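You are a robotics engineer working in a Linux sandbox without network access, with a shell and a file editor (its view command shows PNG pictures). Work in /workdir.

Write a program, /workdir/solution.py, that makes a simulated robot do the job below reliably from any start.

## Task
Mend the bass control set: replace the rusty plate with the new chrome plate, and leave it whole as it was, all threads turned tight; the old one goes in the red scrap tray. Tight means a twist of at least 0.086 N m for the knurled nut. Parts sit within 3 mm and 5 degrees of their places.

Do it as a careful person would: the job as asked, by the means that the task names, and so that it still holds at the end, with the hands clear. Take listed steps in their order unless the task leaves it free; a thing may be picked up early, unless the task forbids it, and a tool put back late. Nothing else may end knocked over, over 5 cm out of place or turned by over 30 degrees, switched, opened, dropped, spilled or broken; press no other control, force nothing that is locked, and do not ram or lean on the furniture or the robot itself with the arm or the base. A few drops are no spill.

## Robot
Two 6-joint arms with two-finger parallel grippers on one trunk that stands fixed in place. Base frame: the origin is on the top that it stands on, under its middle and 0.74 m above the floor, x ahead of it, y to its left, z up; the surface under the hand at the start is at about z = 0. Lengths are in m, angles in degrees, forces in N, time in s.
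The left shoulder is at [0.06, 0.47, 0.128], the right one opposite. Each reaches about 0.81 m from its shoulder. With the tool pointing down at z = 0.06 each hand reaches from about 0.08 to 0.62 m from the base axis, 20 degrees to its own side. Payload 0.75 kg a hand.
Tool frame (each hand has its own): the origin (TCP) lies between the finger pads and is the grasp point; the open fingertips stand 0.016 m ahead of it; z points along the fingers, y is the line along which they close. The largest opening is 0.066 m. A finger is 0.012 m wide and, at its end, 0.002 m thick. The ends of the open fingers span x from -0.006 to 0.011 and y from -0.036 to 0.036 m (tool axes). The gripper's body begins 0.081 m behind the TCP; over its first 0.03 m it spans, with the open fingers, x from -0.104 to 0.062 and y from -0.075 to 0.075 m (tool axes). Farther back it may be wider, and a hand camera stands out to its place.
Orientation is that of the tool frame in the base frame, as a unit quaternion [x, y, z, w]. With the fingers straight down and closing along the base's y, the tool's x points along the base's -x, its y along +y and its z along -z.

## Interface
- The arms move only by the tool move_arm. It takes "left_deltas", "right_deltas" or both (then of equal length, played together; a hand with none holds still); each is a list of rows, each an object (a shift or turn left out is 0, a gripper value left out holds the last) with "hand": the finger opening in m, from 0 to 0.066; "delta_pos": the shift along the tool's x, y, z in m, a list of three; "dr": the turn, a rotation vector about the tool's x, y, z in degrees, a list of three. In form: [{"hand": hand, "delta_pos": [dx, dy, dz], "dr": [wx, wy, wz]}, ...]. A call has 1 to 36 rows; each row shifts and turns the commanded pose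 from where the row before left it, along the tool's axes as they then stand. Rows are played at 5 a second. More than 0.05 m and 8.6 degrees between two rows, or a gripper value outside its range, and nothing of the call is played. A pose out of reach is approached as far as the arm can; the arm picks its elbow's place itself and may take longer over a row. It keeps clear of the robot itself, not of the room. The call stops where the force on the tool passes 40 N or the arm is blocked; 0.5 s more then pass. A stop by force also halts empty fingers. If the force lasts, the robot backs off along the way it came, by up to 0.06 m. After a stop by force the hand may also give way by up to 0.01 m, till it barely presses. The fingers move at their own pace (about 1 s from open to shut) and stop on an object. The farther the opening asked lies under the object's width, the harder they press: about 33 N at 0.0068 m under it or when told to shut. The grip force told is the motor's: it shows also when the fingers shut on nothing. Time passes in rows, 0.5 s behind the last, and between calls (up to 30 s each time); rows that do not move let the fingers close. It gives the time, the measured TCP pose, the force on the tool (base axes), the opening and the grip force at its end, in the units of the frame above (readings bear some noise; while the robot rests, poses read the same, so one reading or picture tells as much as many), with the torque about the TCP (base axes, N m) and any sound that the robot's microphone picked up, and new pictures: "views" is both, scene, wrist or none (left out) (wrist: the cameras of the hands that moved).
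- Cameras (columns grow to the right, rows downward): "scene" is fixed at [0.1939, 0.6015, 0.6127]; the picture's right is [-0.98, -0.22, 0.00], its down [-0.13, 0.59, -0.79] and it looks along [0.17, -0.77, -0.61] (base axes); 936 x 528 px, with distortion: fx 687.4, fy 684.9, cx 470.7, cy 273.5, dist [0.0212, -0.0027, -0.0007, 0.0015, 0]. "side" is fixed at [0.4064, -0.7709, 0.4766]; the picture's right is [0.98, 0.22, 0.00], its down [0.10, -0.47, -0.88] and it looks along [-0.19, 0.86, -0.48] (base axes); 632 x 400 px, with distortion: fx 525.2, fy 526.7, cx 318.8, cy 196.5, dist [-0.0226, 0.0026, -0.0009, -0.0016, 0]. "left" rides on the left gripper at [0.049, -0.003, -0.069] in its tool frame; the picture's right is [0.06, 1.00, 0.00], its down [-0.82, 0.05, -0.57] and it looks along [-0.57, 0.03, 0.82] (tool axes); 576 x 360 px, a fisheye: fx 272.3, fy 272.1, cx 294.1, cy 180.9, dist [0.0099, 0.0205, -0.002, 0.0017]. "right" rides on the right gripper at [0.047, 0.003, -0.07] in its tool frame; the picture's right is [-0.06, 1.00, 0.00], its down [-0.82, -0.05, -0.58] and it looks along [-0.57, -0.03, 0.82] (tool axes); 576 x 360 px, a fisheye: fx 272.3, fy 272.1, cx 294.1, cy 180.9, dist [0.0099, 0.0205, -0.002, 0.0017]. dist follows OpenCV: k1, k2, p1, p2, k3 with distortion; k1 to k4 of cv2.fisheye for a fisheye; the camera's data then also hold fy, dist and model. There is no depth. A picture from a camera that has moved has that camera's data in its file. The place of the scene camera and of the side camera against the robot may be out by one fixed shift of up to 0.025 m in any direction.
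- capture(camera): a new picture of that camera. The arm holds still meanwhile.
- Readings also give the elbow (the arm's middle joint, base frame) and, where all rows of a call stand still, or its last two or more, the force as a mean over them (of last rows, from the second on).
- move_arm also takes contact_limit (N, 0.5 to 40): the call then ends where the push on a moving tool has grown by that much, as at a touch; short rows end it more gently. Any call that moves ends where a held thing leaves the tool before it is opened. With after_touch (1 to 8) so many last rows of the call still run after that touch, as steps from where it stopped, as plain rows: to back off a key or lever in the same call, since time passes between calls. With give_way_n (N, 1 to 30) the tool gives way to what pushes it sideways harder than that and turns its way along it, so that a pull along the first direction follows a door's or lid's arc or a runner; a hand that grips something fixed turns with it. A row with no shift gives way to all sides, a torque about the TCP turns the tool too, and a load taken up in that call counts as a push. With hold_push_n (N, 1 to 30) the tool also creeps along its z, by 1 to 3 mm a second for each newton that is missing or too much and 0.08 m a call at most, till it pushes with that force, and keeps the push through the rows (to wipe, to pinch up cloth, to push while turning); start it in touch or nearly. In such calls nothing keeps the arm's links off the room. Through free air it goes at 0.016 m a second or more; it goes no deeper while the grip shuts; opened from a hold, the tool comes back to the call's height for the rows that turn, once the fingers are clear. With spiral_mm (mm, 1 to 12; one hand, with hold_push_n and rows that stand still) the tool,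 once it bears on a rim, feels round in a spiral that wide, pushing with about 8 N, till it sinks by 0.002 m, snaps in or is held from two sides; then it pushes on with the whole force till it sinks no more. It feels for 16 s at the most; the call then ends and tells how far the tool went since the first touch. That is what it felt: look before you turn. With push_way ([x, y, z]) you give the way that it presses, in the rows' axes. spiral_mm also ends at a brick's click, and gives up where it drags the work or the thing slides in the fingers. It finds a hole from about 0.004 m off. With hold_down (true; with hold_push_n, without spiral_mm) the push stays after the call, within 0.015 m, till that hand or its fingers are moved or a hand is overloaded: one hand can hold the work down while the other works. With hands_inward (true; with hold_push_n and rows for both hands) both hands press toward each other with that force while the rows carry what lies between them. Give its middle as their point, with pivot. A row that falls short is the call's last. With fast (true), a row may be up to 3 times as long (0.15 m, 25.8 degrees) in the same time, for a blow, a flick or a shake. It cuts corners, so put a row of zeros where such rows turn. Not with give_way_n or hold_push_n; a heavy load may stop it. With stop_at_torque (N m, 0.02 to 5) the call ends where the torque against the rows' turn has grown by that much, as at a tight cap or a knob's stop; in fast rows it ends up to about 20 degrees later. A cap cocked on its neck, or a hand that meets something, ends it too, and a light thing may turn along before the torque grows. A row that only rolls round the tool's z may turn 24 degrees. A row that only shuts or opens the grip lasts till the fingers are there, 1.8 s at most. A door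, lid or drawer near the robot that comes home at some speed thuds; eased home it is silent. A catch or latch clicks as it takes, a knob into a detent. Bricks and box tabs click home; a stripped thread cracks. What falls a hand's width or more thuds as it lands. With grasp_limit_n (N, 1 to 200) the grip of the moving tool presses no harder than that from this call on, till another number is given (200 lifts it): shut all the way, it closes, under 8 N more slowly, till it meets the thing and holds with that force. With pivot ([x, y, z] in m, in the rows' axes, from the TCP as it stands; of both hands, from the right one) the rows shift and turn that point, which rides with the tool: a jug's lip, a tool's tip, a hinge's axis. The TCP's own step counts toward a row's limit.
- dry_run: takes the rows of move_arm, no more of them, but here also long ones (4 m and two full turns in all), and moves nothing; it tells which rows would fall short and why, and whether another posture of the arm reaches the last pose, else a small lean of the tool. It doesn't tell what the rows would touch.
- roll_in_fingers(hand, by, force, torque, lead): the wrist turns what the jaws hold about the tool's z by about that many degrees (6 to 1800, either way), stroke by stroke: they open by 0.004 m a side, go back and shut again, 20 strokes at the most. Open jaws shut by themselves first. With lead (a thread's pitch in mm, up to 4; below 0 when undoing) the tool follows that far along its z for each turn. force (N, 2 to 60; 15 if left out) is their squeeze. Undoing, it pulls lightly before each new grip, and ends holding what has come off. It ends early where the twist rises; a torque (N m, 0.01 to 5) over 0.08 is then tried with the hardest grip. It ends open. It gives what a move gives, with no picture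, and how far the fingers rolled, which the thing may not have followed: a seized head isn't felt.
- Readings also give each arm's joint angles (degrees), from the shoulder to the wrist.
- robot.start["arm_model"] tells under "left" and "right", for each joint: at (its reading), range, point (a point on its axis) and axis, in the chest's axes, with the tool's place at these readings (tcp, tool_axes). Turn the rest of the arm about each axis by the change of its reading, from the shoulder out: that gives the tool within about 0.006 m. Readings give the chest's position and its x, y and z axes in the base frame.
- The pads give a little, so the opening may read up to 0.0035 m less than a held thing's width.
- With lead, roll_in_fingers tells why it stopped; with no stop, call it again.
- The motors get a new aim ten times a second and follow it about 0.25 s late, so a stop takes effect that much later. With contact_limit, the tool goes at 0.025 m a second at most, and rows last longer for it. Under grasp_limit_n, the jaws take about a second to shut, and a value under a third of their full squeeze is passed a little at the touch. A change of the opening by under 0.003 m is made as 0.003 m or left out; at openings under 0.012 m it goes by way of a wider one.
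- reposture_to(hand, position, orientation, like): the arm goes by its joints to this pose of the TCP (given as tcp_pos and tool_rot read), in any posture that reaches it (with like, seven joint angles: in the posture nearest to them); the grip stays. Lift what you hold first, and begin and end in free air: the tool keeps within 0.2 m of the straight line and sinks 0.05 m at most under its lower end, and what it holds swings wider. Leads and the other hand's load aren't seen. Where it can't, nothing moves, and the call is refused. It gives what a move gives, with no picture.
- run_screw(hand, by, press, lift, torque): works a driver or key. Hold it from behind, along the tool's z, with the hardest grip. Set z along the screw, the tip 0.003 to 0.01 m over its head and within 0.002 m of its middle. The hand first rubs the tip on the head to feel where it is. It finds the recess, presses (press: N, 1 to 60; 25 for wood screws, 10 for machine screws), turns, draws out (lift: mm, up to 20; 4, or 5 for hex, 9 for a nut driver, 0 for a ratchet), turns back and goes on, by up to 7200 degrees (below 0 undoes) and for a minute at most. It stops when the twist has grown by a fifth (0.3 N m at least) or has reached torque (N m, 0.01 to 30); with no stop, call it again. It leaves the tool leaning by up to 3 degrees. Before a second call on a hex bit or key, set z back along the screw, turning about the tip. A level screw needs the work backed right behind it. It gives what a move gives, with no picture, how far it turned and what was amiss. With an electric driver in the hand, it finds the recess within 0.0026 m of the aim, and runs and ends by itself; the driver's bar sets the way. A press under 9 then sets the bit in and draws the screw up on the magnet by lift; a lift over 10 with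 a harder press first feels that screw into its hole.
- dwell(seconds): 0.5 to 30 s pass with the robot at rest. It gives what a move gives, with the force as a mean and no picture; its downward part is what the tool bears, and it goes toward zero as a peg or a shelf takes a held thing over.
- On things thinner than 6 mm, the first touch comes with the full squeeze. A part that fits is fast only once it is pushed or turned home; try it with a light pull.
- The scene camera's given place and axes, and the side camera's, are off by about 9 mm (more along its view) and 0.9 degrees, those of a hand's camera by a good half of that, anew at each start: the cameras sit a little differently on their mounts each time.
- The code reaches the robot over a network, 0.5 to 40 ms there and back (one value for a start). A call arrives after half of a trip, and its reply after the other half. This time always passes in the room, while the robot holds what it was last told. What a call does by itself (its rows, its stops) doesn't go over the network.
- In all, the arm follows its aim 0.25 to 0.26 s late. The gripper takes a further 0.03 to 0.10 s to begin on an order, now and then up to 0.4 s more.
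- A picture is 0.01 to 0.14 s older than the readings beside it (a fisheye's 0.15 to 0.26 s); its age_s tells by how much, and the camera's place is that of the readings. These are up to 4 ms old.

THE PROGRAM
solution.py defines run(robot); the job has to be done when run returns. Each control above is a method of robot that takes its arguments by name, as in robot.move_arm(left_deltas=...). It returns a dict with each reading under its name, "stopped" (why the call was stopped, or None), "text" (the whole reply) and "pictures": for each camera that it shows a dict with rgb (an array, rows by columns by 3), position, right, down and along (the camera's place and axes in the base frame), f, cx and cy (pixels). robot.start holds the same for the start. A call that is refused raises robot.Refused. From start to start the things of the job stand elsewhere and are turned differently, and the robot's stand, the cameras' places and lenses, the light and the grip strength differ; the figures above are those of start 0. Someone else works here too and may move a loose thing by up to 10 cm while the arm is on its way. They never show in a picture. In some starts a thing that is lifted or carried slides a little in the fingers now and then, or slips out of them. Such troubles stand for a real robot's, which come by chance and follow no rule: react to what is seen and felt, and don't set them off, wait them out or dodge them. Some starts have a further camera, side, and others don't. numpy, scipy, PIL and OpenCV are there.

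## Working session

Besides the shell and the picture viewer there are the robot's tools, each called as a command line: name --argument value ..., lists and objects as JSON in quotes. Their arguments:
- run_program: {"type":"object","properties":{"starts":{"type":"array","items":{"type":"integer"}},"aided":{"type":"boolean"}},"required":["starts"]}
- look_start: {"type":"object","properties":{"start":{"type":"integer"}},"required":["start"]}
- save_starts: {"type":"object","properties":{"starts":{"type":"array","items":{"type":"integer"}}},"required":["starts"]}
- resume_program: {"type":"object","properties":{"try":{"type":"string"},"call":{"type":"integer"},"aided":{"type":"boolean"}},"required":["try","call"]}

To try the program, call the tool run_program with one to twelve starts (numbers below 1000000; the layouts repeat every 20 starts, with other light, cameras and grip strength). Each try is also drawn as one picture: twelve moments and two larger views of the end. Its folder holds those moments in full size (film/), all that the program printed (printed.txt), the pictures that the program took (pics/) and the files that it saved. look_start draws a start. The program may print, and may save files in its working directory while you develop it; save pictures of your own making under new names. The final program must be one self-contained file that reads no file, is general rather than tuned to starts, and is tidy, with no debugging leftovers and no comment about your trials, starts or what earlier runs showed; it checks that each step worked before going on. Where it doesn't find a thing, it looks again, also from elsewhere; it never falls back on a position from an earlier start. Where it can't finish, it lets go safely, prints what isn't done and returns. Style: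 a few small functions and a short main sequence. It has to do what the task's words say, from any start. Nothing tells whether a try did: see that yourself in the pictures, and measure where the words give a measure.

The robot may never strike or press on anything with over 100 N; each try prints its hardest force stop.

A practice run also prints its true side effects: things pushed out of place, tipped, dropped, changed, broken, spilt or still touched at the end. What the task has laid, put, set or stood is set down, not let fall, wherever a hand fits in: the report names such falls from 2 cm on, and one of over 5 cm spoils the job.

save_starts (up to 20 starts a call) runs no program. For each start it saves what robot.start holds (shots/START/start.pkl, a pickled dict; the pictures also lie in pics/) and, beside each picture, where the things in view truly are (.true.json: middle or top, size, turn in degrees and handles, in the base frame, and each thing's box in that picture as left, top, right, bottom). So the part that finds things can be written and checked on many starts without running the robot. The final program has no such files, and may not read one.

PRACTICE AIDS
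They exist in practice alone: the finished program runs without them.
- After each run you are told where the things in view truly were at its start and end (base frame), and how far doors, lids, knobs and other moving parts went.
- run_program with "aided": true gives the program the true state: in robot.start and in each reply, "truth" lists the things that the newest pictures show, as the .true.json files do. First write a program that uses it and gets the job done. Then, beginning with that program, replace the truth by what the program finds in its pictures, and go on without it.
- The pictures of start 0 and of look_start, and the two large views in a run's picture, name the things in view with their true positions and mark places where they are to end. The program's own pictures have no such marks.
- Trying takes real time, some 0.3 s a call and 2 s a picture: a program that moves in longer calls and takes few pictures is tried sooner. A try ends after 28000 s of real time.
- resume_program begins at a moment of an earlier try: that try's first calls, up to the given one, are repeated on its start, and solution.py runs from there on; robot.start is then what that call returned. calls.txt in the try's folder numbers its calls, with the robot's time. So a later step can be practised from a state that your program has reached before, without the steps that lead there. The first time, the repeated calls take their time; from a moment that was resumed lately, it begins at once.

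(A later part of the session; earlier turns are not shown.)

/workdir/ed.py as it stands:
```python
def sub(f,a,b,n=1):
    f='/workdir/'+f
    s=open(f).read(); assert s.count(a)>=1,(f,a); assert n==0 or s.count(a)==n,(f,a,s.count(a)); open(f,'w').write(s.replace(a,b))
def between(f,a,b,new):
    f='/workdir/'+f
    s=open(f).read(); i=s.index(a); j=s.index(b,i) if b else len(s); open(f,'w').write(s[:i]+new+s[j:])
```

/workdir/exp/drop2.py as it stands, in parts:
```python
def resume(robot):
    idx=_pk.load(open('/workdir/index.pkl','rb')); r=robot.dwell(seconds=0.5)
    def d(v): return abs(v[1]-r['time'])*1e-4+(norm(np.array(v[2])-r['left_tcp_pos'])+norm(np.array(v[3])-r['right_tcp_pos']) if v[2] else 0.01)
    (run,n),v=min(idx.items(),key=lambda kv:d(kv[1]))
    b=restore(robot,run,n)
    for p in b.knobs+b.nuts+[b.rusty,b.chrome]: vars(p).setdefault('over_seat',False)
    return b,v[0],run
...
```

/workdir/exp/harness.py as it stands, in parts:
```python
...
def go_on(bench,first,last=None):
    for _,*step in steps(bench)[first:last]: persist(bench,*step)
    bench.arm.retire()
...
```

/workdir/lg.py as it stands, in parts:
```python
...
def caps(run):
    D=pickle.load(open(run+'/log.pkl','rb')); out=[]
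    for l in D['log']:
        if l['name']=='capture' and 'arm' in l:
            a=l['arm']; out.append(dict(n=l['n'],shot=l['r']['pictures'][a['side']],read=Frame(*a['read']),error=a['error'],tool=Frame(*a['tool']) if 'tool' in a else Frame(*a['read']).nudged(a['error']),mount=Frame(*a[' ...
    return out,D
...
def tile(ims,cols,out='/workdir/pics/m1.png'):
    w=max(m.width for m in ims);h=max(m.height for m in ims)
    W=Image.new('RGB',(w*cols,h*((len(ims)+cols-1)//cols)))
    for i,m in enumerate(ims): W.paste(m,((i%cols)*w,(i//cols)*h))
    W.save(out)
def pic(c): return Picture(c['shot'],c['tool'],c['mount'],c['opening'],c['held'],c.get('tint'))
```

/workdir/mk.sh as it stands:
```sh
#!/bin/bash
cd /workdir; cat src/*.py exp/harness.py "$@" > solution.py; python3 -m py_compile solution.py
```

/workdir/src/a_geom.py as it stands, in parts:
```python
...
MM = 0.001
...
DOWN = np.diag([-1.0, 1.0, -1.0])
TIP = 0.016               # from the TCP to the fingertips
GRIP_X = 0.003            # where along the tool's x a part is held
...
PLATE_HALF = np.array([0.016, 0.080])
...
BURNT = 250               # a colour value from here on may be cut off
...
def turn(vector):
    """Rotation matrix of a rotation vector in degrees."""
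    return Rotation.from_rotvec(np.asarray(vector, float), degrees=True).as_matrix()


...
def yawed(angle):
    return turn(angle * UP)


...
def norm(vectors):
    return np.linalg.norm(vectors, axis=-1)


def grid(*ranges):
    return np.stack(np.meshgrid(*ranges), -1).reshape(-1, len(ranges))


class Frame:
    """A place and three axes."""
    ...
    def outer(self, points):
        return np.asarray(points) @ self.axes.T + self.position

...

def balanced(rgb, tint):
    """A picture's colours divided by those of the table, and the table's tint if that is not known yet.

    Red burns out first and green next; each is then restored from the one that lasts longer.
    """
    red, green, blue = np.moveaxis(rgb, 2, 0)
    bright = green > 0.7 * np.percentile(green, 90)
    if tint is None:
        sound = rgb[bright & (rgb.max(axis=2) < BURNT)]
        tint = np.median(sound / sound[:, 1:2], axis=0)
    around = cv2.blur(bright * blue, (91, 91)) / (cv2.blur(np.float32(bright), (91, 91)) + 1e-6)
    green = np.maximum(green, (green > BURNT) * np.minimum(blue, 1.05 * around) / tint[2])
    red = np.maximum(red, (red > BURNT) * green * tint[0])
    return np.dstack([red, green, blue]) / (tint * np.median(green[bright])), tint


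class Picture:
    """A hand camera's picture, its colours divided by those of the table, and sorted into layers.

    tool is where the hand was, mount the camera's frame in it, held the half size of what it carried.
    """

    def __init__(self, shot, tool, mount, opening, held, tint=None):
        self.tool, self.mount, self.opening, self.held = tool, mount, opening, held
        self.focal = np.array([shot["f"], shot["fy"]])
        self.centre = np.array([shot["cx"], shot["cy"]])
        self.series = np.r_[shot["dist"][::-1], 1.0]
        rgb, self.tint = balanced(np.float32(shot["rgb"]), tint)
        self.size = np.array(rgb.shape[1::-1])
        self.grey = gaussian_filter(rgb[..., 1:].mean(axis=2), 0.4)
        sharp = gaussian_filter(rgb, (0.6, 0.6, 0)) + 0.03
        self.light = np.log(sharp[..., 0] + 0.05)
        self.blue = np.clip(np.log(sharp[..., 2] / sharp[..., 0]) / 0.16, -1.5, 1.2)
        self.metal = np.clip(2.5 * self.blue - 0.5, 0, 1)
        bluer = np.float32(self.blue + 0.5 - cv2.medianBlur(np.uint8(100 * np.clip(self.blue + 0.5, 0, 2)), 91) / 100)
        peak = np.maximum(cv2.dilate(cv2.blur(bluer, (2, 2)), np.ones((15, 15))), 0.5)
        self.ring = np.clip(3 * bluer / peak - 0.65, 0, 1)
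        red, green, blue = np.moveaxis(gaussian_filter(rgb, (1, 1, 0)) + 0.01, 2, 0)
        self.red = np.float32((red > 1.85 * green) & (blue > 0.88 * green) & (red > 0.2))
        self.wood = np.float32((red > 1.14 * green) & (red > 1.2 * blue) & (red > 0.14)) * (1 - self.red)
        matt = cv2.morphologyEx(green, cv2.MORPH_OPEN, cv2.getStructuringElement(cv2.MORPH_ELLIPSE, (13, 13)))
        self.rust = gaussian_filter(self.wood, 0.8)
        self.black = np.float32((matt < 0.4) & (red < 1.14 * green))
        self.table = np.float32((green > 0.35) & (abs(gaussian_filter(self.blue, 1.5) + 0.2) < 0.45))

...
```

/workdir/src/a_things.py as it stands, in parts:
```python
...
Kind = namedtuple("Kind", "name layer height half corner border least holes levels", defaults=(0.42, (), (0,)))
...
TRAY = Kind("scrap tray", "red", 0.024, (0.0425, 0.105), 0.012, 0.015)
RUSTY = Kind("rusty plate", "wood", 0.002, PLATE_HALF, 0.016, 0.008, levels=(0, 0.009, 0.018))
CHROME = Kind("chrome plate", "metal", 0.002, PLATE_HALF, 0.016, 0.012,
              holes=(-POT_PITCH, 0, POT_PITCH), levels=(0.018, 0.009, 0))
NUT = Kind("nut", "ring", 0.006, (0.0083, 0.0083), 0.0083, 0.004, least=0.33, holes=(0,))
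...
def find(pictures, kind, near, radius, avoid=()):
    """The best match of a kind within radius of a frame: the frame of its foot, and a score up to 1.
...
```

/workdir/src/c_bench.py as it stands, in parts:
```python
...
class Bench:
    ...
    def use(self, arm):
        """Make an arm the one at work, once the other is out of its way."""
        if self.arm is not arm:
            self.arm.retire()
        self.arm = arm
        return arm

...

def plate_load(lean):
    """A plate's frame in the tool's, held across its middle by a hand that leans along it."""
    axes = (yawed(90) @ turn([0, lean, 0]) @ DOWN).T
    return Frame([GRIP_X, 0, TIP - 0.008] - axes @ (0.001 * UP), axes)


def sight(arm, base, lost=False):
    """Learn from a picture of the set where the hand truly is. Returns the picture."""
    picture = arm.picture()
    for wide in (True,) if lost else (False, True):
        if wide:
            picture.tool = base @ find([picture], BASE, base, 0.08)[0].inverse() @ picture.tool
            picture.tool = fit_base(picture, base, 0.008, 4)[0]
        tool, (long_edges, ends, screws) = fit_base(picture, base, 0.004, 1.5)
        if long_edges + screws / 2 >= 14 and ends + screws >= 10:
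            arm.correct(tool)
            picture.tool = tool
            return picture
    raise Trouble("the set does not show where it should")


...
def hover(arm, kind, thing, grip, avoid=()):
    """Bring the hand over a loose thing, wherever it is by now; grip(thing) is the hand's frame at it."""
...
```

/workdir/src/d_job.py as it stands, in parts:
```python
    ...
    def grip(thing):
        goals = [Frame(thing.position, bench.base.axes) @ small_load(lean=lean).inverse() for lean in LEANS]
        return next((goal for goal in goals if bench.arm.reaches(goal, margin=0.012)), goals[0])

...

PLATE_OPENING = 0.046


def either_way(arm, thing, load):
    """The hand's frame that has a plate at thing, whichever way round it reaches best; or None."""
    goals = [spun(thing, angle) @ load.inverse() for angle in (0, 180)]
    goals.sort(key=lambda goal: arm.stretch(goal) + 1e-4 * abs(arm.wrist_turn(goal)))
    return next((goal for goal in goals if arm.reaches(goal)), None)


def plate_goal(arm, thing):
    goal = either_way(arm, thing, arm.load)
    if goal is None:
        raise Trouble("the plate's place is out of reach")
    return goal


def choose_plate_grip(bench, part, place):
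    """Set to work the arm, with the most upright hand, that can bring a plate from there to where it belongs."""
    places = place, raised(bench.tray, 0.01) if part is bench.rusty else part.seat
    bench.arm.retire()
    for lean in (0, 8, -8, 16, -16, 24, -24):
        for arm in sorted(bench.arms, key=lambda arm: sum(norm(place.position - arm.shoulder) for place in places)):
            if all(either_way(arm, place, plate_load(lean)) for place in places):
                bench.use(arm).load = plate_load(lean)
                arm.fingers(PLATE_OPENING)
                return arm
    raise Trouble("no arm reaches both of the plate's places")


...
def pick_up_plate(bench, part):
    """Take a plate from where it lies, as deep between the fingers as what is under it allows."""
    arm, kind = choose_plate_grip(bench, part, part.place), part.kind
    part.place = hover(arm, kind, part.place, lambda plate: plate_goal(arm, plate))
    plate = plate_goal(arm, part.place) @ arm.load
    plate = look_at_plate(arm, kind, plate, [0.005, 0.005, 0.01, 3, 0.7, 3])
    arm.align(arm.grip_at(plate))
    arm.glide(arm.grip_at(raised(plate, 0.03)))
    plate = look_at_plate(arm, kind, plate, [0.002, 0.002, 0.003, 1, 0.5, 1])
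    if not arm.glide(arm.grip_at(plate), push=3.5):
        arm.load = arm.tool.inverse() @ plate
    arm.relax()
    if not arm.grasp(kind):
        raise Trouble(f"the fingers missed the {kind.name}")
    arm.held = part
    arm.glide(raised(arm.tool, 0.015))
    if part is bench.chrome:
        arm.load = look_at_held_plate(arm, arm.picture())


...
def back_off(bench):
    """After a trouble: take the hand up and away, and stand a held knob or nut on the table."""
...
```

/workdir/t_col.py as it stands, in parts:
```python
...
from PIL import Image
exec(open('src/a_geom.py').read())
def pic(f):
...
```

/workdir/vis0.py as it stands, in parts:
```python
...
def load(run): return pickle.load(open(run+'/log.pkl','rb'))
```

```bash
cd /workdir; for k in "chrome plate" "scrap tray" "control set" "knob" "nut"; do echo -n "$k: "; grep -h "find $k" runs/04[7-9]*/trace.txt runs/05*/trace.txt | awk '{b=int($NF*10+10)/10-1; c[b]++} END{for(k in c) print k,c[k]}' | sort -n | tr '\n' ';'; echo; done; grep -H "find chrome" runs/04[5-9]*/trace.txt runs/05*/trace.txt | awk '$NF>0.35 && $NF<0.62' | cut -c6-120 | head -40; grep -h slipped runs/0[3-5]*/printed.txt | sort | uniq -c | sort -rn | head; cat exp/go.py mkindex.py
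```

```text
chrome plate: -0.3 1;0.1 3;0.2 3;0.3 8;0.4 9;0.5 12;0.6 16;0.7 19;0.8 42;0.9 32;
scrap tray: 0.4 1;0.5 7;0.6 18;0.7 18;0.8 19;0.9 72;1 1;
control set: 0.6 18;0.7 185;0.8 37;
knob: -0.5 15;-0.4 4;-0.3 5;-0.2 1;-0.1 2;0 1;0.6 6;0.7 10;0.8 90;0.9 502;1 15;
nut: -0.5 44;-0.4 6;-0.2 1;-0.1 5;0 8;0.1 22;0.2 6;0.3 1;0.4 3;0.5 13;0.6 41;0.7 187;0.8 462;0.9 62;
045_start0/trace.txt:  66   find chrome plate r400 [269.8 135.1   0. ] [ 0.   0.  65.1] d [-98. 182.] s 0.50
045_start1/trace.txt:  68   find chrome plate r400 [367.7 183.3   0. ] [  0.    0.  -55.1] d [ 48. 160.] s 0.43
045_start1/trace.txt:  68   find chrome plate r400 [395.7 217.3   0. ] [  0.    0.  -55.1] d [ 76. 194.] s 0.51
045_start12/trace.txt:  68   find chrome plate r400 [268.6 292.6   0. ] [  0.    0.  -85.3] d [-100.  174.] s 0.55
045_start4/trace.txt:  68   find chrome plate r400 [291.8 337.2   0. ] [ 0.   0.  64.6] d [ 22. 268.] s 0.47
045_start7/trace.txt:  68   find chrome plate r400 [273.4 260.2   0. ] [  0.    0.  -83.7] d [  6. 200.] s 0.42
045_start7/trace.txt:  68   find chrome plate r400 [217.4 270.2   0. ] [  0.    0.  -86.7] d [-50. 210.] s 0.48
045_start7/trace.txt:1036       find chrome plate r30 [223.4 256.2   0. ] [  0.    0.  -83.7] d [  6. -14.] s 0.61
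045_start7/trace.txt:1104       find chrome plate r30 [221.4 258.2   0. ] [  0.    0.  -83.7] d [  4. -12.] s 0.61
045_start9/trace.txt:  68   find chrome plate r400 [267.3 205.1   0. ] [  0.    0.  -87.3] d [-100.  142.] s 0.44
046_start11/trace.txt:  68   find chrome plate r400 [226.8 196.3   9. ] [  0.    0.  -54.4] d [-90. 188.] s 0.58
046_start11/trace.txt:  68   find chrome plate r400 [226.8 200.3  18. ] [  0.    0.  -51.4] d [-90. 192.] s 0.52
046_start11/trace.txt:1262       find chrome plate r30 [228.2 199.8  18. ] [  0.    0.  125.7] d [ 2. -2.] s 0.60
046_start16/trace.txt:  66   find chrome plate r400 [295.7 191.7  18. ] [  0.    0.  -69.2] d [-24. 234.] s 0.51
047_start55/trace.txt:  68   find chrome plate r400 [303.6 286.5  18. ] [ 0.   0.  51.6] d [-62. 224.] s 0.56
047_start56/trace.txt:  66   find chrome plate r400 [291.6 200.1   9. ] [  0.    0.  -69.2] d [-28. 242.] s 0.54
047_start56/trace.txt:  66   find chrome plate r400 [245.6 190.1   0. ] [  0.    0.  -72.2] d [-74. 232.] s 0.49
047_start60/trace.txt:  66   find chrome plate r400 [322.  103.4   0. ] [ 0.  0. 65.] d [-46. 150.] s 0.45
047_start60/trace.txt: 907       find chrome plate r30 [270.  133.4   9. ] [ 0.  0. 68.] d [0. 0.] s 0.53
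047_start61/trace.txt:  68   find chrome plate r400 [407.1 224.4   9. ] [  0.    0.  -56.2] d [ 88. 202.] s 0.50
047_start62/trace.txt:  68   find chrome plate r400 [241.1 139.3  18. ] [ 0.   0.  79.3] d [-130.   72.] s 0.61
047_start64/trace.txt:  68   find chrome plate r400 [467.6 323.5   0. ] [ 0.   0.  -1.8] d [198. 254.] s 0.36
051_start0/trace.txt:  66   find chrome plate r400 [269.9 133.1  18. ] [ 0.  0. 65.] d [-98. 180.] s 0.57
051_start14/trace.txt:  68   find chrome plate r400 [128.3  96.    9. ] [ 0.   0.  75.6] d [-140.   82.] s 0.57
051_start16/trace.txt:  66   find chrome plate r400 [293.6 191.9  18. ] [  0.   0. -69.] d [-26. 234.] s 0.61
051_start17/trace.txt:  68   find chrome plate r400 [329.3 150.3  18. ] [  0.   0. -90.] d [ 16. 146.] s 0.48
051_start19/trace.txt:  68   find chrome plate r400 [ 78.8 182.3   0. ] [  0.    0.  -83.9] d [-184.  176.] s 0.45
051_start4/trace.txt:  68   find chrome plate r400 [299.7 359.3   0. ] [ 0.  0. 64.] d [ 30. 290.] s 0.44
052_start66/trace.txt:  66   find chrome plate r400 [333.5 143.6  18. ] [ 0.   0.  71.6] d [ 16. 186.] s 0.58
052_start67/trace.txt:  68   find chrome plate r400 [169.  254.1   9. ] [  0.    0.  -83.9] d [-98. 194.] s 0.47
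052_start69/trace.txt:  68   find chrome plate r400 [315.8 226.7   0. ] [ 0.   0.  85.3] d [-52. 164.] s 0.39
052_start71/trace.txt:  68   find chrome plate r400 [267.2 233.    0. ] [  0.    0.  -53.6] d [-50. 224.] s 0.48
052_start71/trace.txt:  68   find chrome plate r400 [221.2 203.   18. ] [  0.    0.  -50.6] d [-96. 194.] s 0.58
052_start72/trace.txt:  68   find chrome plate r400 [624.7  61.5  18. ] [0.  0.  1.6] d [256. -56.] s 0.41
052_start75/trace.txt:  68   find chrome plate r400 [311.9 290.4   9. ] [ 0.   0.  54.7] d [-54. 228.] s 0.56
052_start75/trace.txt:  68   find chrome plate r400 [303.9 292.4  18. ] [ 0.   0.  54.7] d [-62. 230.] s 0.61
052_start76/trace.txt:  66   find chrome plate r400 [352.1 223.6   9. ] [  0.    0.  -69.6] d [ 32. 266.] s 0.39
054_start0/trace.txt:  66   find chrome plate r400 [272.1 135.5  18. ] [ 0.  0. 65.] d [-96. 182.] s 0.56
054_start1/trace.txt: 905       find chrome plate r30 [409.7 207.1   9. ] [  0.    0.  -55.3] d [  4. -28.] s 0.58
054_start10/trace.txt: 899       find chrome plate r30 [345.5 143.6  18. ] [ 0.   0.  82.2] d [0. 0.] s 0.56
      1 960 seat_chrome_plate Trouble('the chrome plate slipped out of the fingers')
      1 955 pick_up_plate Trouble('the chrome plate slipped out of the fingers')
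      1 950 seat_chrome_plate Trouble('the chrome plate slipped out of the fingers')
      1 928 hover Trouble('the rusty plate slipped out of the fingers')
      1 857 hover Trouble('the rusty plate slipped out of the fingers')
      1 842 hover Trouble('the rusty plate slipped out of the fingers')

def main(robot):
    bench,i,run=resume(robot); print(run,i)
    go_on(bench,9,10)
import glob,pickle,sys,os
idx=pickle.load(open('index.pkl','rb')) if os.path.exists('index.pkl') else {}
for run in sorted(glob.glob('runs/%s_start*'%sys.argv[1])):
    D=pickle.load(open(run+'/log.pkl','rb')); name=run.split('/')[1]
    tops=[(int(l.split()[0]),l.split()[2]) for l in open(run+'/trace.txt') if l[5:7]=='>>'][1:]
    by={l['n']:l for l in D['log']}
    for i,(n,w) in enumerate(tops):
        m=n
        while by[m]['name'] in ('dry_run','capture'): m-=1
        r=by[m]['r']; idx[(name,n)]=(i,r.get('time'),tuple(r.get('left_tcp_pos',())),tuple(r.get('right_tcp_pos',())))
    print(name,' '.join('%d'%n for n,w in tops))
pickle.dump(idx,open('index.pkl','wb'))
```

```bash
cd /workdir; grep -l "rusty plate slipped" runs/*/printed.txt; grep -H "find chrome plate r30" runs/04[5-9]*/trace.txt runs/05*/trace.txt | awk '$NF<0.7' | cut -c6-120; cat > t_ch.py <<'E'
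from lg import *
g=lambda a:Image.fromarray(np.uint8(np.clip(a,0,1)*255)).convert('RGB').resize((480,300))
ims=[]
for run,n in(('047_start60',907),('054_start10',899),('054_start1',905),('045_start7',1036)):
    C,D=caps('runs/'+run); c=[c for c in C if c['n']<=n][-1]; p=pic(c)
    ims+=[Image.fromarray(c['shot']['rgb']).resize((480,300)),g(p.metal)]
tile(ims,4)
E
python3 t_ch.py
```

```text
runs/044_start42/printed.txt
runs/054_start6/printed.txt
045_start7/trace.txt:1036       find chrome plate r30 [223.4 256.2   0. ] [  0.    0.  -83.7] d [  6. -14.] s 0.61
045_start7/trace.txt:1041       find chrome plate r30 [223.4 256.2   0. ] [  0.    0.  -83.7] d [0. 0.] s 0.67
045_start7/trace.txt:1104       find chrome plate r30 [221.4 258.2   0. ] [  0.    0.  -83.7] d [  4. -12.] s 0.61
045_start7/trace.txt:1173       find chrome plate r30 [219.4 260.2   0. ] [  0.    0.  -83.7] d [  2. -10.] s 0.62
046_start11/trace.txt:1116       find chrome plate r30 [230.8 194.3  18. ] [  0.    0.  -54.4] d [ 4. -2.] s 0.65
046_start11/trace.txt:1188       find chrome plate r30 [230.2 195.9  18. ] [  0.    0.  125.8] d [ 2. -2.] s 0.66
046_start11/trace.txt:1262       find chrome plate r30 [228.2 199.8  18. ] [  0.    0.  125.7] d [ 2. -2.] s 0.60
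047_start60/trace.txt: 907       find chrome plate r30 [270.  133.4   9. ] [ 0.  0. 68.] d [0. 0.] s 0.53
052_start75/trace.txt: 985       find chrome plate r30 [335.7 294.   18. ] [  -0.    -0.  -149.9] d [28. 10.] s 0.1
054_start1/trace.txt: 905       find chrome plate r30 [409.7 207.1   9. ] [  0.    0.  -55.3] d [  4. -28.] s 0.58
054_start10/trace.txt: 899       find chrome plate r30 [345.5 143.6  18. ] [ 0.   0.  82.2] d [0. 0.] s 0.56
054_start7/trace.txt:  98     find chrome plate r300 [221.8 264.9   9. ] [  0.    0.  -86.2] d [-46. 204.] s 0.68
054_start7/trace.txt: 994       find chrome plate r30 [229.8 256.9   9. ] [  0.    0.  -83.2] d [ 8. -8.] s 0.67
054_start7/trace.txt: 999       find chrome plate r30 [229.8 256.9   9. ] [  0.    0.  -83.2] d [0. 0.] s 0.67
```

View /workdir/pics/m1.png

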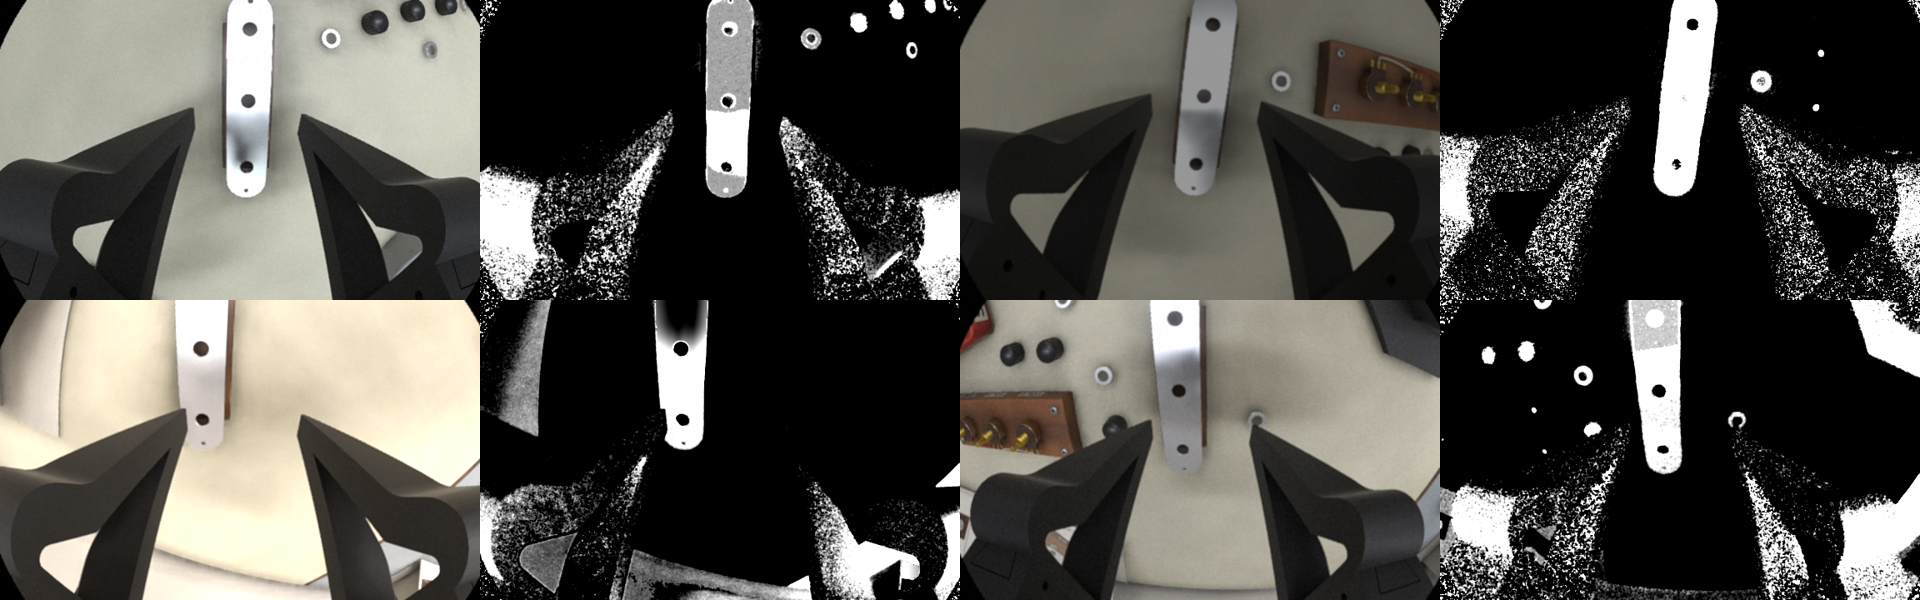

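```bash
cd /workdir; python3 - <<'E'
from ed import *
between('src/a_geom.py','def balanced','class Picture','''def table_tint(rgb):
    """The table's colour against its green, from the bright pixels in a picture's middle that are not burnt out."""
    middle = rgb[:, rgb.shape[1] // 4:-rgb.shape[1] // 4]
    sound = middle[(middle[..., 1] > 0.7 * np.percentile(rgb[..., 1], 90)) & (middle.max(axis=2) < BURNT)]
    return np.median(sound / sound[:, 1:2], axis=0)


def balanced(rgb, tint):
    """A picture's colours divided by those of the table.

    What is burnt out gets the table's colour, or that of metal if it outshines the table round about.
    """
    red, green, blue = np.moveaxis(rgb, 2, 0)
    bright = np.float32(green > 0.7 * np.percentile(green, 90))
    shine = np.clip(blue * cv2.blur(bright, (91, 91)) / (1.05 * cv2.blur(bright * blue, (91, 91)) + 1e-3), 1, 2)
    green = np.maximum(green, (green > BURNT) * blue / shine / tint[2])
    red = np.maximum(red, (red > BURNT) * green * tint[0])
    blue = np.maximum(blue, (blue > BURNT) * np.minimum(shine, 1.17) * red / tint[0] * tint[2])
    return np.dstack([red, green, blue]) / (tint * np.median(green[bright > 0]))


''')
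sub('src/a_geom.py','''        rgb, self.tint = balanced(np.float32(shot["rgb"]), tint)
''','''        self.tint = table_tint(np.float32(shot["rgb"])) if tint is None else tint
        rgb = balanced(np.float32(shot["rgb"]), self.tint)
''')
sub('src/a_things.py','''0.016, 0.008, levels=(0, 0.009, 0.018))''','''0.016, 0.008, least=0.62, levels=(0, 0.009, 0.018))''')
E
cat > t_tint.py <<'E'
from lg import *
import glob,os
D_=[]
for run in sorted(glob.glob('runs/047_*')+glob.glob('runs/052_*')+glob.glob('runs/054_*')):
    C,D=caps(run)
    for i in (1,3):
        rgb=np.float32(C[i]['shot']['rgb']); t=table_tint(rgb); old=[c['tint'] for c in C if c['side']==C[i]['side'] and c['tint'] is not None][0]
        d=np.log(t[2]/t[0]*old[0]/old[2])/0.16; D_.append(d)
        if abs(d)>0.06: print(run,i,t,old,round(d,2))
print(np.mean(D_),np.median(D_))
E
python3 t_tint.py
cat > t_ch2.py <<'E'
from lg import *
import glob,re,sys
def variant(p,k,f):
    green=p.grey
    closed=cv2.morphologyEx(green,cv2.MORPH_CLOSE,cv2.getStructuringElement(cv2.MORPH_ELLIPSE,(k,k)))
    p.chrome=p.metal*(green>f*closed)
K2=CHROME._replace(layer='chrome')
for run in sorted(glob.glob('runs/045_*')+glob.glob('runs/047_*')+glob.glob('runs/052_*')+glob.glob('runs/054_*')):
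    C,D=caps(run); s=''
    for l in open(run+'/trace.txt'):
        if 'find chrome plate r30 ' in l:
            n=int(l.split()[0]); v=[float(x) for x in re.findall(r'-?\d+\.?\d*',l.split('r30')[1])]
            if v[-1]<0.3: continue
            c=[c for c in C if c['n']<=n][-1]; p=pic(c); near=Frame(np.array(v[:3])*MM,yawed(v[5]))
            a=find([p],CHROME,near,0.012); variant(p,25,0.7); b=find([p],K2,near,0.012)
            s+=' %.2f>%.2f/%.2f'%(v[-1],a[1],b[1]); break
    print(run[5:],s,end=';')
E
python3 t_ch2.py
```

```text
runs/052_start77 3 [1.07 1.   0.84] [1.   1.   0.89] -0.81
runs/054_start3 1 [1.09 1.   0.83] [1.08 1.   0.84] -0.09
runs/054_start5 1 [1.1  1.   0.81] [1.09 1.   0.84] -0.26
runs/054_start77 1 [1.   1.   0.87] [0.96 1.   0.99] -1.07
runs/054_start77 3 [1.08 1.   0.84] [1.07 1.   0.85] -0.08
-0.037044976 -0.0053450977
045_start0  0.89>0.89/0.95;045_start1  0.91>0.91/0.92;045_start12  0.91>0.92/0.91;045_start13  0.87>0.87/0.87;045_start3  0.90>0.90/0.90;045_start4  0.87>0.88/0.89;045_start7  0.61>0.61/0.92;045_start9  0.92>0.95/0.95;047_start54  0.93>0.93/0.92;047_start55  0.91>0.91/0.92;047_start56  0.86>0.86/0.90;047_start57  0.94>0.92/0.92;047_start58  0.91>0.91/0.91;047_start59  0.92>0.92/0.92;047_start60  0.53>0.64/0.90;047_start61  0.96>0.93/0.95;047_start62  0.90>0.90/0.92;047_start63  0.86>0.87/0.89;047_start64  0.90>0.90/0.90;047_start65  0.91>0.91/0.91;052_start66  0.90>0.90/0.91;052_start67  0.91>0.87/0.87;052_start68  0.91>0.92/0.89;052_start69  0.92>0.91/0.88;052_start70  0.70>0.69/0.96;052_start71  0.93>0.94/0.94;052_start72  0.91>0.91/0.90;052_start73  0.86>0.86/0.86;052_start74  0.91>0.91/0.93;052_start75  0.82>0.82/0.90;052_start76  0.90>0.90/0.90;052_start77 ;054_start0  0.82>0.82/0.96;054_start1  0.58>0.59/0.58;054_start10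  0.56>0.55/0.97;054_start12  0.77>0.78/0.77;054_start2  0.92>0.93/0.87;054_start3  0.86>0.87/0.87;054_start4  0.87>0.90/0.87;054_start5  0.84>0.85/0.83;054_start6 ;054_start7  0.67>0.67/0.65;054_start77 ;054_start9  0.91>0.92/0.93;
```

```bash
cd /workdir; cat > t_ch3.py <<'E'
from lg import *
import glob,re,sys
from multiprocessing import Pool
def variant(p,k,f):
    green=p.grey
    closed=cv2.morphologyEx(green,cv2.MORPH_CLOSE,cv2.getStructuringElement(cv2.MORPH_ELLIPSE,(k,k)))
    p.chrome=p.metal*(green>f*closed)
K2=CHROME._replace(layer='chrome')
def one(run):
    D=pickle.load(open(run+'/log.pkl','rb')); S=D['states'][min(D['states'])]
    F=lambda v:Frame(v[1],v[2]); base=F(S['bench']['base']); pl=F(S['bench']['chrome'][1]['place']); s=run[5:]
    avoid=pl.outer(grid([-0.015,0,0.015],np.linspace(-0.07,0.07,9),[0.002]))
    for side in('left','right'):
        V=[Picture(v[1],F(v[2]),F(v[3]),*v[4:]) for v in S['arms'][side]['views']]
        for p in V: variant(p,25,0.7)
        s+=' %s %.2f>%.2f'%(side[0],find(V,CHROME,pl,0.03)[1],find(V,K2,pl,0.03)[1])
        f=[find(V,k._replace(levels=(0.018,0)),base,0.4,avoid) for k in(CHROME,K2)]
        s+=' (%.2f>%.2f)'%(f[0][1],f[1][1])
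    return s
with Pool(2) as P:
    for s in P.imap(one,sorted(glob.glob('runs/047_*')+glob.glob('runs/052_*')+glob.glob('runs/054_*'))): print(s)
E
time OMP_NUM_THREADS=1 python3 t_ch3.py
```

```text
Still running in the background as job /tmp/bash_jobs.1000/d74607a528ef (pid 10900).
```

```bash
cat /tmp/bash_jobs.1000/d74607a528ef/stdout; top -bn1 | head -12
```

```text
top - 10:21:08 up  8:55,  0 users,  load average: 2.04, 2.01, 1.70
Tasks: 85 total, 3 running, 82 sleep, 0 d-sleep, 0 stopped, 0 zombie
%Cpu(s):100.0 us,  0.0 sy,  0.0 ni,  0.0 id,  0.0 wa,  0.0 hi,  0.0 si,  0.0 st 
MiB Mem :   3984.7 total,   2695.0 free,    804.4 used,    758.7 buff/cache     
MiB Swap:      0.0 total,      0.0 free,      0.0 used.   3180.3 avail Mem 

  PID USER      PR  NI    VIRT    RES    SHR S  %CPU  %MEM     TIME+ COMMAND
10904 agent     20   0  537140 228332  20028 R  97.8   5.6  19:39.03 python3.13
10905 agent     20   0  541672 233280  20028 R  97.8   5.7  19:34.92 python3.13
    1 root      10 -10   67000  14292   9960 S   0.0   0.4   5:56.07 process_a+
    2 root      20   0       0      0      0 S   0.0   0.0   0:00.01 kthreadd
    3 root      20   0       0      0      0 S   0.0   0.0   0:00.00 pool_work+
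```

```bash
cat /tmp/bash_jobs.1000/d74607a528ef/stdout
```

```text
047_start54 l 0.85>0.96 (0.27>0.27) r 0.65>0.94 (0.31>0.33)
047_start55 l 0.76>0.97 (0.24>0.24) r 0.58>0.85 (0.33>0.35)
047_start56 l 0.54>0.90 (0.18>0.18) r 0.39>0.63 (0.26>0.35)
047_start57 l 0.90>0.94 (0.37>0.29) r 0.80>0.88 (0.32>0.34)
047_start58 l 0.75>0.84 (0.33>0.27) r 0.81>0.85 (0.37>0.33)
047_start59 l 0.72>0.97 (0.23>0.33) r 0.26>0.86 (0.23>0.31)
047_start60 l 0.40>0.90 (0.29>0.27) r 0.62>0.91 (0.35>0.36)
047_start61 l 0.86>0.89 (0.24>0.24) r 0.50>0.71 (0.27>0.30)
047_start62 l 0.76>0.96 (0.27>0.27) r 0.61>0.91 (0.31>0.29)
047_start63 l 0.82>0.91 (0.23>0.23) r 0.85>0.91 (0.22>0.25)
047_start64 l 0.69>0.94 (0.33>0.34) r 0.20>0.23 (0.36>0.36)
047_start65 l 0.81>0.96 (0.32>0.33) r 0.81>0.93 (0.25>0.25)
052_start66 l 0.84>0.93 (0.30>0.22) r 0.58>0.89 (0.33>0.23)
052_start67 l 0.42>0.91 (0.29>0.25) r 0.68>0.89 (0.26>0.26)
052_start68 l 0.85>0.93 (0.23>0.23) r 0.85>0.96 (0.40>0.32)
052_start69 l 0.94>0.95 (0.24>0.24) r 0.27>0.76 (0.37>0.35)
052_start70 l 0.94>0.94 (0.19>0.19) r 0.62>0.82 (0.31>0.26)
052_start71 l 0.46>0.93 (0.25>0.24) r 0.58>0.85 (0.19>0.19)
052_start72 l 0.82>0.94 (0.42>0.34) r 0.36>0.55 (0.41>0.39)
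052_start73 l 0.81>0.86 (0.30>0.30) r 0.65>0.72 (0.41>0.36)
052_start74 l 0.70>0.97 (0.27>0.28) r 0.64>0.96 (0.27>0.33)
052_start75 l 0.56>0.96 (0.34>0.18) r 0.61>0.87 (0.29>0.26)
052_start76 l 0.83>0.95 (0.33>0.35) r 0.30>0.45 (0.31>0.41)
052_start77 l 0.80>0.95 (0.27>0.21) r -0.43>-0.44 (0.18>0.18)
054_start0 l 0.80>0.89 (0.34>0.28) r 0.56>0.90 (0.34>0.29)
054_start1 l 0.64>0.79 (0.40>0.42) r 0.72>0.79 (0.21>0.15)
054_start10 l 0.85>0.95 (0.19>0.19) r 0.81>0.84 (0.38>0.30)
054_start12 l 0.73>0.89 (0.42>0.36) r -0.10>-0.11 (0.27>0.26)
054_start2 l 0.82>0.95 (0.26>0.25) r 0.79>0.95 (0.40>0.27)
054_start3 l 0.84>0.91 (0.30>0.30) r 0.80>0.86 (0.31>0.31)
054_start4 l 0.75>0.92 (0.33>0.35) r 0.28>0.28 (0.33>0.32)
054_start5 l 0.92>0.92 (0.39>0.38) r 0.76>0.84 (0.30>0.30)
054_start6 l 0.79>0.94 (0.24>0.23) r 0.26>0.92 (0.34>0.34)
054_start7 l -0.03>-0.07 (0.33>0.20) r 0.12>0.09 (0.21>0.18)
054_start77 l -0.08>-0.08 (0.17>0.17) r 0.80>0.85 (0.35>0.35)
054_start9 l 0.89>0.92 (0.31>0.31) r 0.30>0.68 (0.47>0.46)
```

```bash
cd /workdir; python3 - <<'E'
from ed import *
sub('src/a_geom.py','''        self.metal = np.clip(2.5 * self.blue - 0.5, 0, 1)
''','''        self.metal = np.clip(2.5 * self.blue - 0.5, 0, 1)
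        self.chrome = self.metal * (self.grey > 0.7 * cv2.morphologyEx(self.grey, cv2.MORPH_CLOSE, disc(25)))
''')
sub('src/a_geom.py','''cv2.MORPH_OPEN, cv2.getStructuringElement(cv2.MORPH_ELLIPSE, (13, 13)))''','''cv2.MORPH_OPEN, disc(13))''')
sub('src/a_geom.py','''def table_tint(rgb):''','''def disc(width):
    return cv2.getStructuringElement(cv2.MORPH_ELLIPSE, (width, width))


def table_tint(rgb):''')
sub('src/a_things.py','''CHROME = Kind("chrome plate", "metal", 0.002, PLATE_HALF, 0.016, 0.012,
''','''CHROME = Kind("chrome plate", "chrome", 0.002, PLATE_HALF, 0.016, 0.012, least=0.5,
''')
E
python3 mkindex.py 054 | grep "start6 "
cat > exp/go.py <<'E'

def main(robot):
    bench,i,run=resume(robot); print(run,i)
    back_off(bench); go_on(bench,6,8)
E
./mk.sh exp/drop2.py exp/go.py; grep -n "" runs/054_start6/calls.txt | sed -n 840,846p | cut -c1-150
```

```text
054_start6 66 155 243 333 487 641 794 842 857 889 906 934 948 961 975 988 1001 1014 1027 1040 1053 1066 1079 1092 1105
840:840 897.1 s dry_run
841:841 898.2 s move_arm
842:842 899.1 s move_arm
843:843 900.2 s dwell
844:844 900.9 s move_arm
845:845 902.1 s dwell
846:846 902.8 s move_arm
```

resume_program --try "054_start6" --call 842

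```text
start 6: the program ran to its end; ended at 1346 s after 421 calls; force stops 0; side effects: cp plate old was dropped, not set down; picture: runs/055_start6/film.png
truly, at the start (base frame, m): chrome plate middle [0.331, 0.147, 0.019], turned -19.0 degrees; knurled nut middle [0.316, 0.012, 0.039], turned -90.0 degrees; dome knob middle [0.316, 0.012, 0.053], turned -90.0 degrees; knurled nut middle [0.316, -0.04, 0.039], turned -90.0 degrees; dome knob middle [0.316, -0.04, 0.053], turned -90.0 degrees; knurled nut middle [0.316, -0.092, 0.039], turned -90.0 degrees; dome knob middle [0.316, -0.092, 0.053], turned -90.0 degrees; rusty plate middle [0.316, -0.04, 0.035], turned -90.0 degrees; red scrap tray top [0.292, -0.256, 0.004], turned -88.0 degrees; plate rest middle [0.331, 0.147, 0.009], turned -109.0 degrees; scrap tray middle [0.292, -0.256, 0.014], turned -88.0 degrees; leaflet middle [0.598, -0.103, 0.133], turned -91.0 degrees; keeper bar middle [0.301, -0.48, 0.018], turned -90.0 degrees; ferrite bar middle [0.246, -0.48, 0.018], turned -90.0 degrees; keeper bar middle [0.356, -0.48, 0.018], turned -90.0 degrees; ribbed board middle [0.301, -0.48, 0.007], turned -90.0 degrees
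truly, at the end (base frame, m): chrome plate middle [0.331, 0.147, 0.019], turned -19.0 degrees; knurled nut middle [0.3, 0.092, 0.003], turned 113.0 degrees; dome knob middle [0.245, 0.0, 0.009], turned -89.0 degrees; knurled nut middle [0.209, -0.023, 0.003], turned -23.0 degrees; dome knob middle [0.248, -0.044, 0.009], turned -89.0 degrees; knurled nut middle [0.314, -0.176, 0.003], turned -23.0 degrees; dome knob middle [0.249, -0.09, 0.009], turned -90.0 degrees; rusty plate middle [0.457, 0.04, 0.001], turned -87.0 degrees; red scrap tray top [0.292, -0.256, 0.004], turned -88.0 degrees; plate rest middle [0.331, 0.147, 0.009], turned -109.0 degrees; scrap tray middle [0.292, -0.256, 0.014], turned -88.0 degrees; leaflet middle [0.598, -0.103, 0.133], turned -91.0 degrees; machine head middle [0.126, 0.742, 0.019], turned 90.0 degrees
054_start6 7
890 lift_plate Trouble('the rusty plate is not between the fingers')
960 pick_up_plate Trouble('the rusty plate is no longer under the hand')
1001 hover Trouble("the plate's place is out of reach")
1038 hover Trouble("the plate's place is out of reach")
1076 hover Trouble("the plate's place is out of reach")
1113 hover Trouble("the plate's place is out of reach")
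1149 hover Trouble("the plate's place is out of reach")
1187 hover Trouble("the plate's place is out of reach")
1224 hover Trouble("the plate's place is out of reach")
1262 hover Trouble("the plate's place is out of reach")
END Trouble("the plate's place is out of reach")
calls 1262 real 226
```

```bash
cd /workdir; awk '$1>=890 && $1<=1040' runs/055_start6/trace.txt | cut -c1-230 | awk '!/dry\]/ || c++<6'; python3 - <<'E'
from lg import *
C,D=caps('runs/055_start6')
print([c['n'] for c in C[:24]])
tile([Image.fromarray(c['shot']['rgb']).resize((480,300)) for c in C if 915<c['n']<=1001][:12],4)
E
```

```text
 890     grasp False r tip [317.5 -42.5  26. ] F [-4. -4.  0.] w 23.8
 890     !! lift_plate Trouble('the rusty plate is not between the fingers')
 890 >> back_off
 905   glide True miss [ 0.3 -1.  -0.7 -0.7  0.4 -0. ] r tip [317.5 -43.7  45.4] F [ 1.  0. -5.] w 33.8
 906 >> carry rusty plate-42.0
 906   >> pick_up_plate rusty plate-42.0
 906     >> choose_plate_grip rusty plate-42.0
 911     >> hover
 916       find rusty plate r30 [332.2 -25.3  18. ] [ 0.   0.  -0.5] d [14. 18.] s 0.41
 916       >> search
 931         find rusty plate r140 [404.2 -43.3   0. ] [0.  0.  2.5] d [86.  0.] s 0.89
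 936       find rusty plate r30 [404.2 -45.3   0. ] [0.  0.  2.5] d [ 0. -2.] s 0.91
 939     fit_outline [-0.3  1.9 -1.2] [ 0.2 -0.   0.6] d [-0.3  1.9 -1.2  0.2 -0.   0.6] q 0.99
 958     glide True miss [ 0.2 -0.1  0.   0.4 -0.1 -0. ] r tip [404.  -43.4  21.8] F [1. 2. 4.] w 45.7
 960     fit_outline [0. 0. 0.] [0. 0. 0.] d [0. 0. 0. 0. 0. 0.] q 0.00
 960     !! pick_up_plate Trouble('the rusty plate is no longer under the hand')
 960 >> back_off
 975   glide True miss [-0.7 -0.7 -0.5 -0.9  0.7  0.1] r tip [403.4 -44.1  39.8] F [-4. -7. -2.] w 45.7
 976 >> carry rusty plate-42.0
 976   >> pick_up_plate rusty plate-42.0
 976     >> choose_plate_grip rusty plate-42.0
 981     >> hover
 986       find rusty plate r30 [394.2 -43.3  18. ] [  0.    0.  -78.5] d [-10.   2.] s -0.07
 986       >> search
1001         find rusty plate r140 [458.2  38.7   0. ] [0.  0.  2.5] d [54. 84.] s 0.88
1001       !! hover Trouble("the plate's place is out of reach")
1001 >> back_off
1013   glide True miss [-1.  -1.5 -0.4 -0.1 -0.  -0. ] r tip [295.4 -47.6 185.3] F [ -9. -13.  -6.] w 45.7
1013 >> carry rusty plate-42.0
1013   >> pick_up_plate rusty plate-42.0
1013     >> choose_plate_grip rusty plate-42.0
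1018     >> hover
1023       find rusty plate r30 [394.2 -43.3  18. ] [  0.    0.  -78.5] d [-10.   2.] s -0.05
1023       >> search
1038         find rusty plate r140 [460.2  38.7   0. ] [0.  0.  2.5] d [56. 84.] s 0.90
1038       !! hover Trouble("the plate's place is out of reach")
1038 >> back_off
[868, 916, 921, 924, 927, 930, 936, 939, 960, 986, 991, 994, 997, 1000, 1023, 1028, 1031, 1034, 1037, 1061, 1066, 1069, 1072, 1075]
```

View /workdir/pics/m1.png

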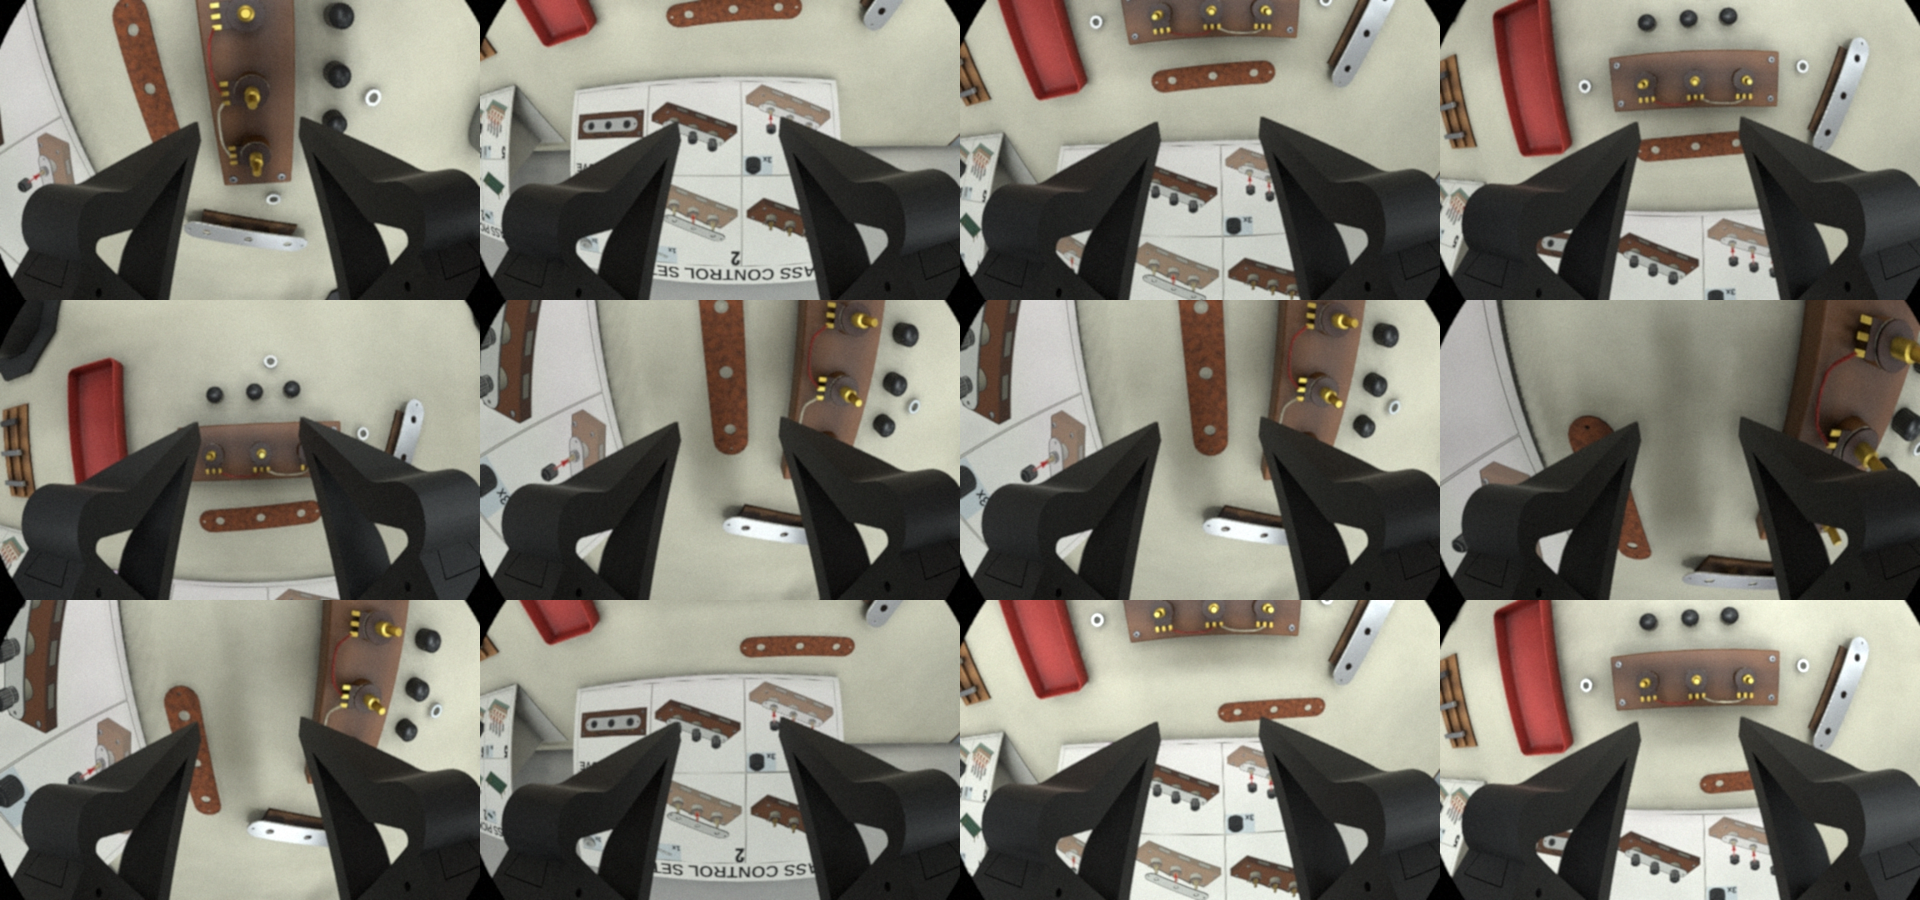

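```bash
cd /workdir; python3 - <<'E'
from ed import *
between('src/c_bench.py','def plate_load','def sight','''def plate_load(lean, along):
    """A plate's frame in the tool's, held across at a point along it by a hand that leans along it."""
    axes = (yawed(90) @ turn([0, lean, 0]) @ DOWN).T
    return Frame([GRIP_X, 0, TIP - 0.008] - axes @ [0, along, 0.001], axes)


''')
sub('src/d_job.py','''    for lean in (0, 8, -8, 16, -16, 24, -24):
        for arm in sorted(bench.arms, key=lambda arm: sum(norm(place.position - arm.shoulder) for place in places)):
            if all(either_way(arm, place, plate_load(lean)) for place in places):
                bench.use(arm).load = plate_load(lean)
''','''    for load in (plate_load(way * lean, way * along) for lean, along in PLATE_GRIPS for way in (1, -1)):
        for arm in sorted(bench.arms, key=lambda arm: sum(norm(place.position - arm.shoulder) for place in places)):
            if all(either_way(arm, place, load) for place in places):
                bench.use(arm).load = load
''')
sub('src/d_job.py','''PLATE_OPENING = 0.046
''','''PLATE_OPENING = 0.046
PLATE_GRIPS = (0, 0), (8, 0), (16, 0), (24, 0), (24, 0.045)   # the hand's lean, and its way from the middle
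''')
sub('src/d_job.py','''    arm, kind = choose_plate_grip(bench, part, part.place), part.kind
    part.place = hover(arm, kind, part.place, lambda plate: plate_goal(arm, plate))
    plate = plate_goal(arm, part.place) @ arm.load
''','''    def grip(plate):
        part.place = plate
        return plate_goal(arm, plate)

    arm, kind = choose_plate_grip(bench, part, part.place), part.kind
    plate = grip(hover(arm, kind, part.place, grip)) @ arm.load
''')
E
./mk.sh exp/drop2.py exp/go.py
```

```text
(no output)
```

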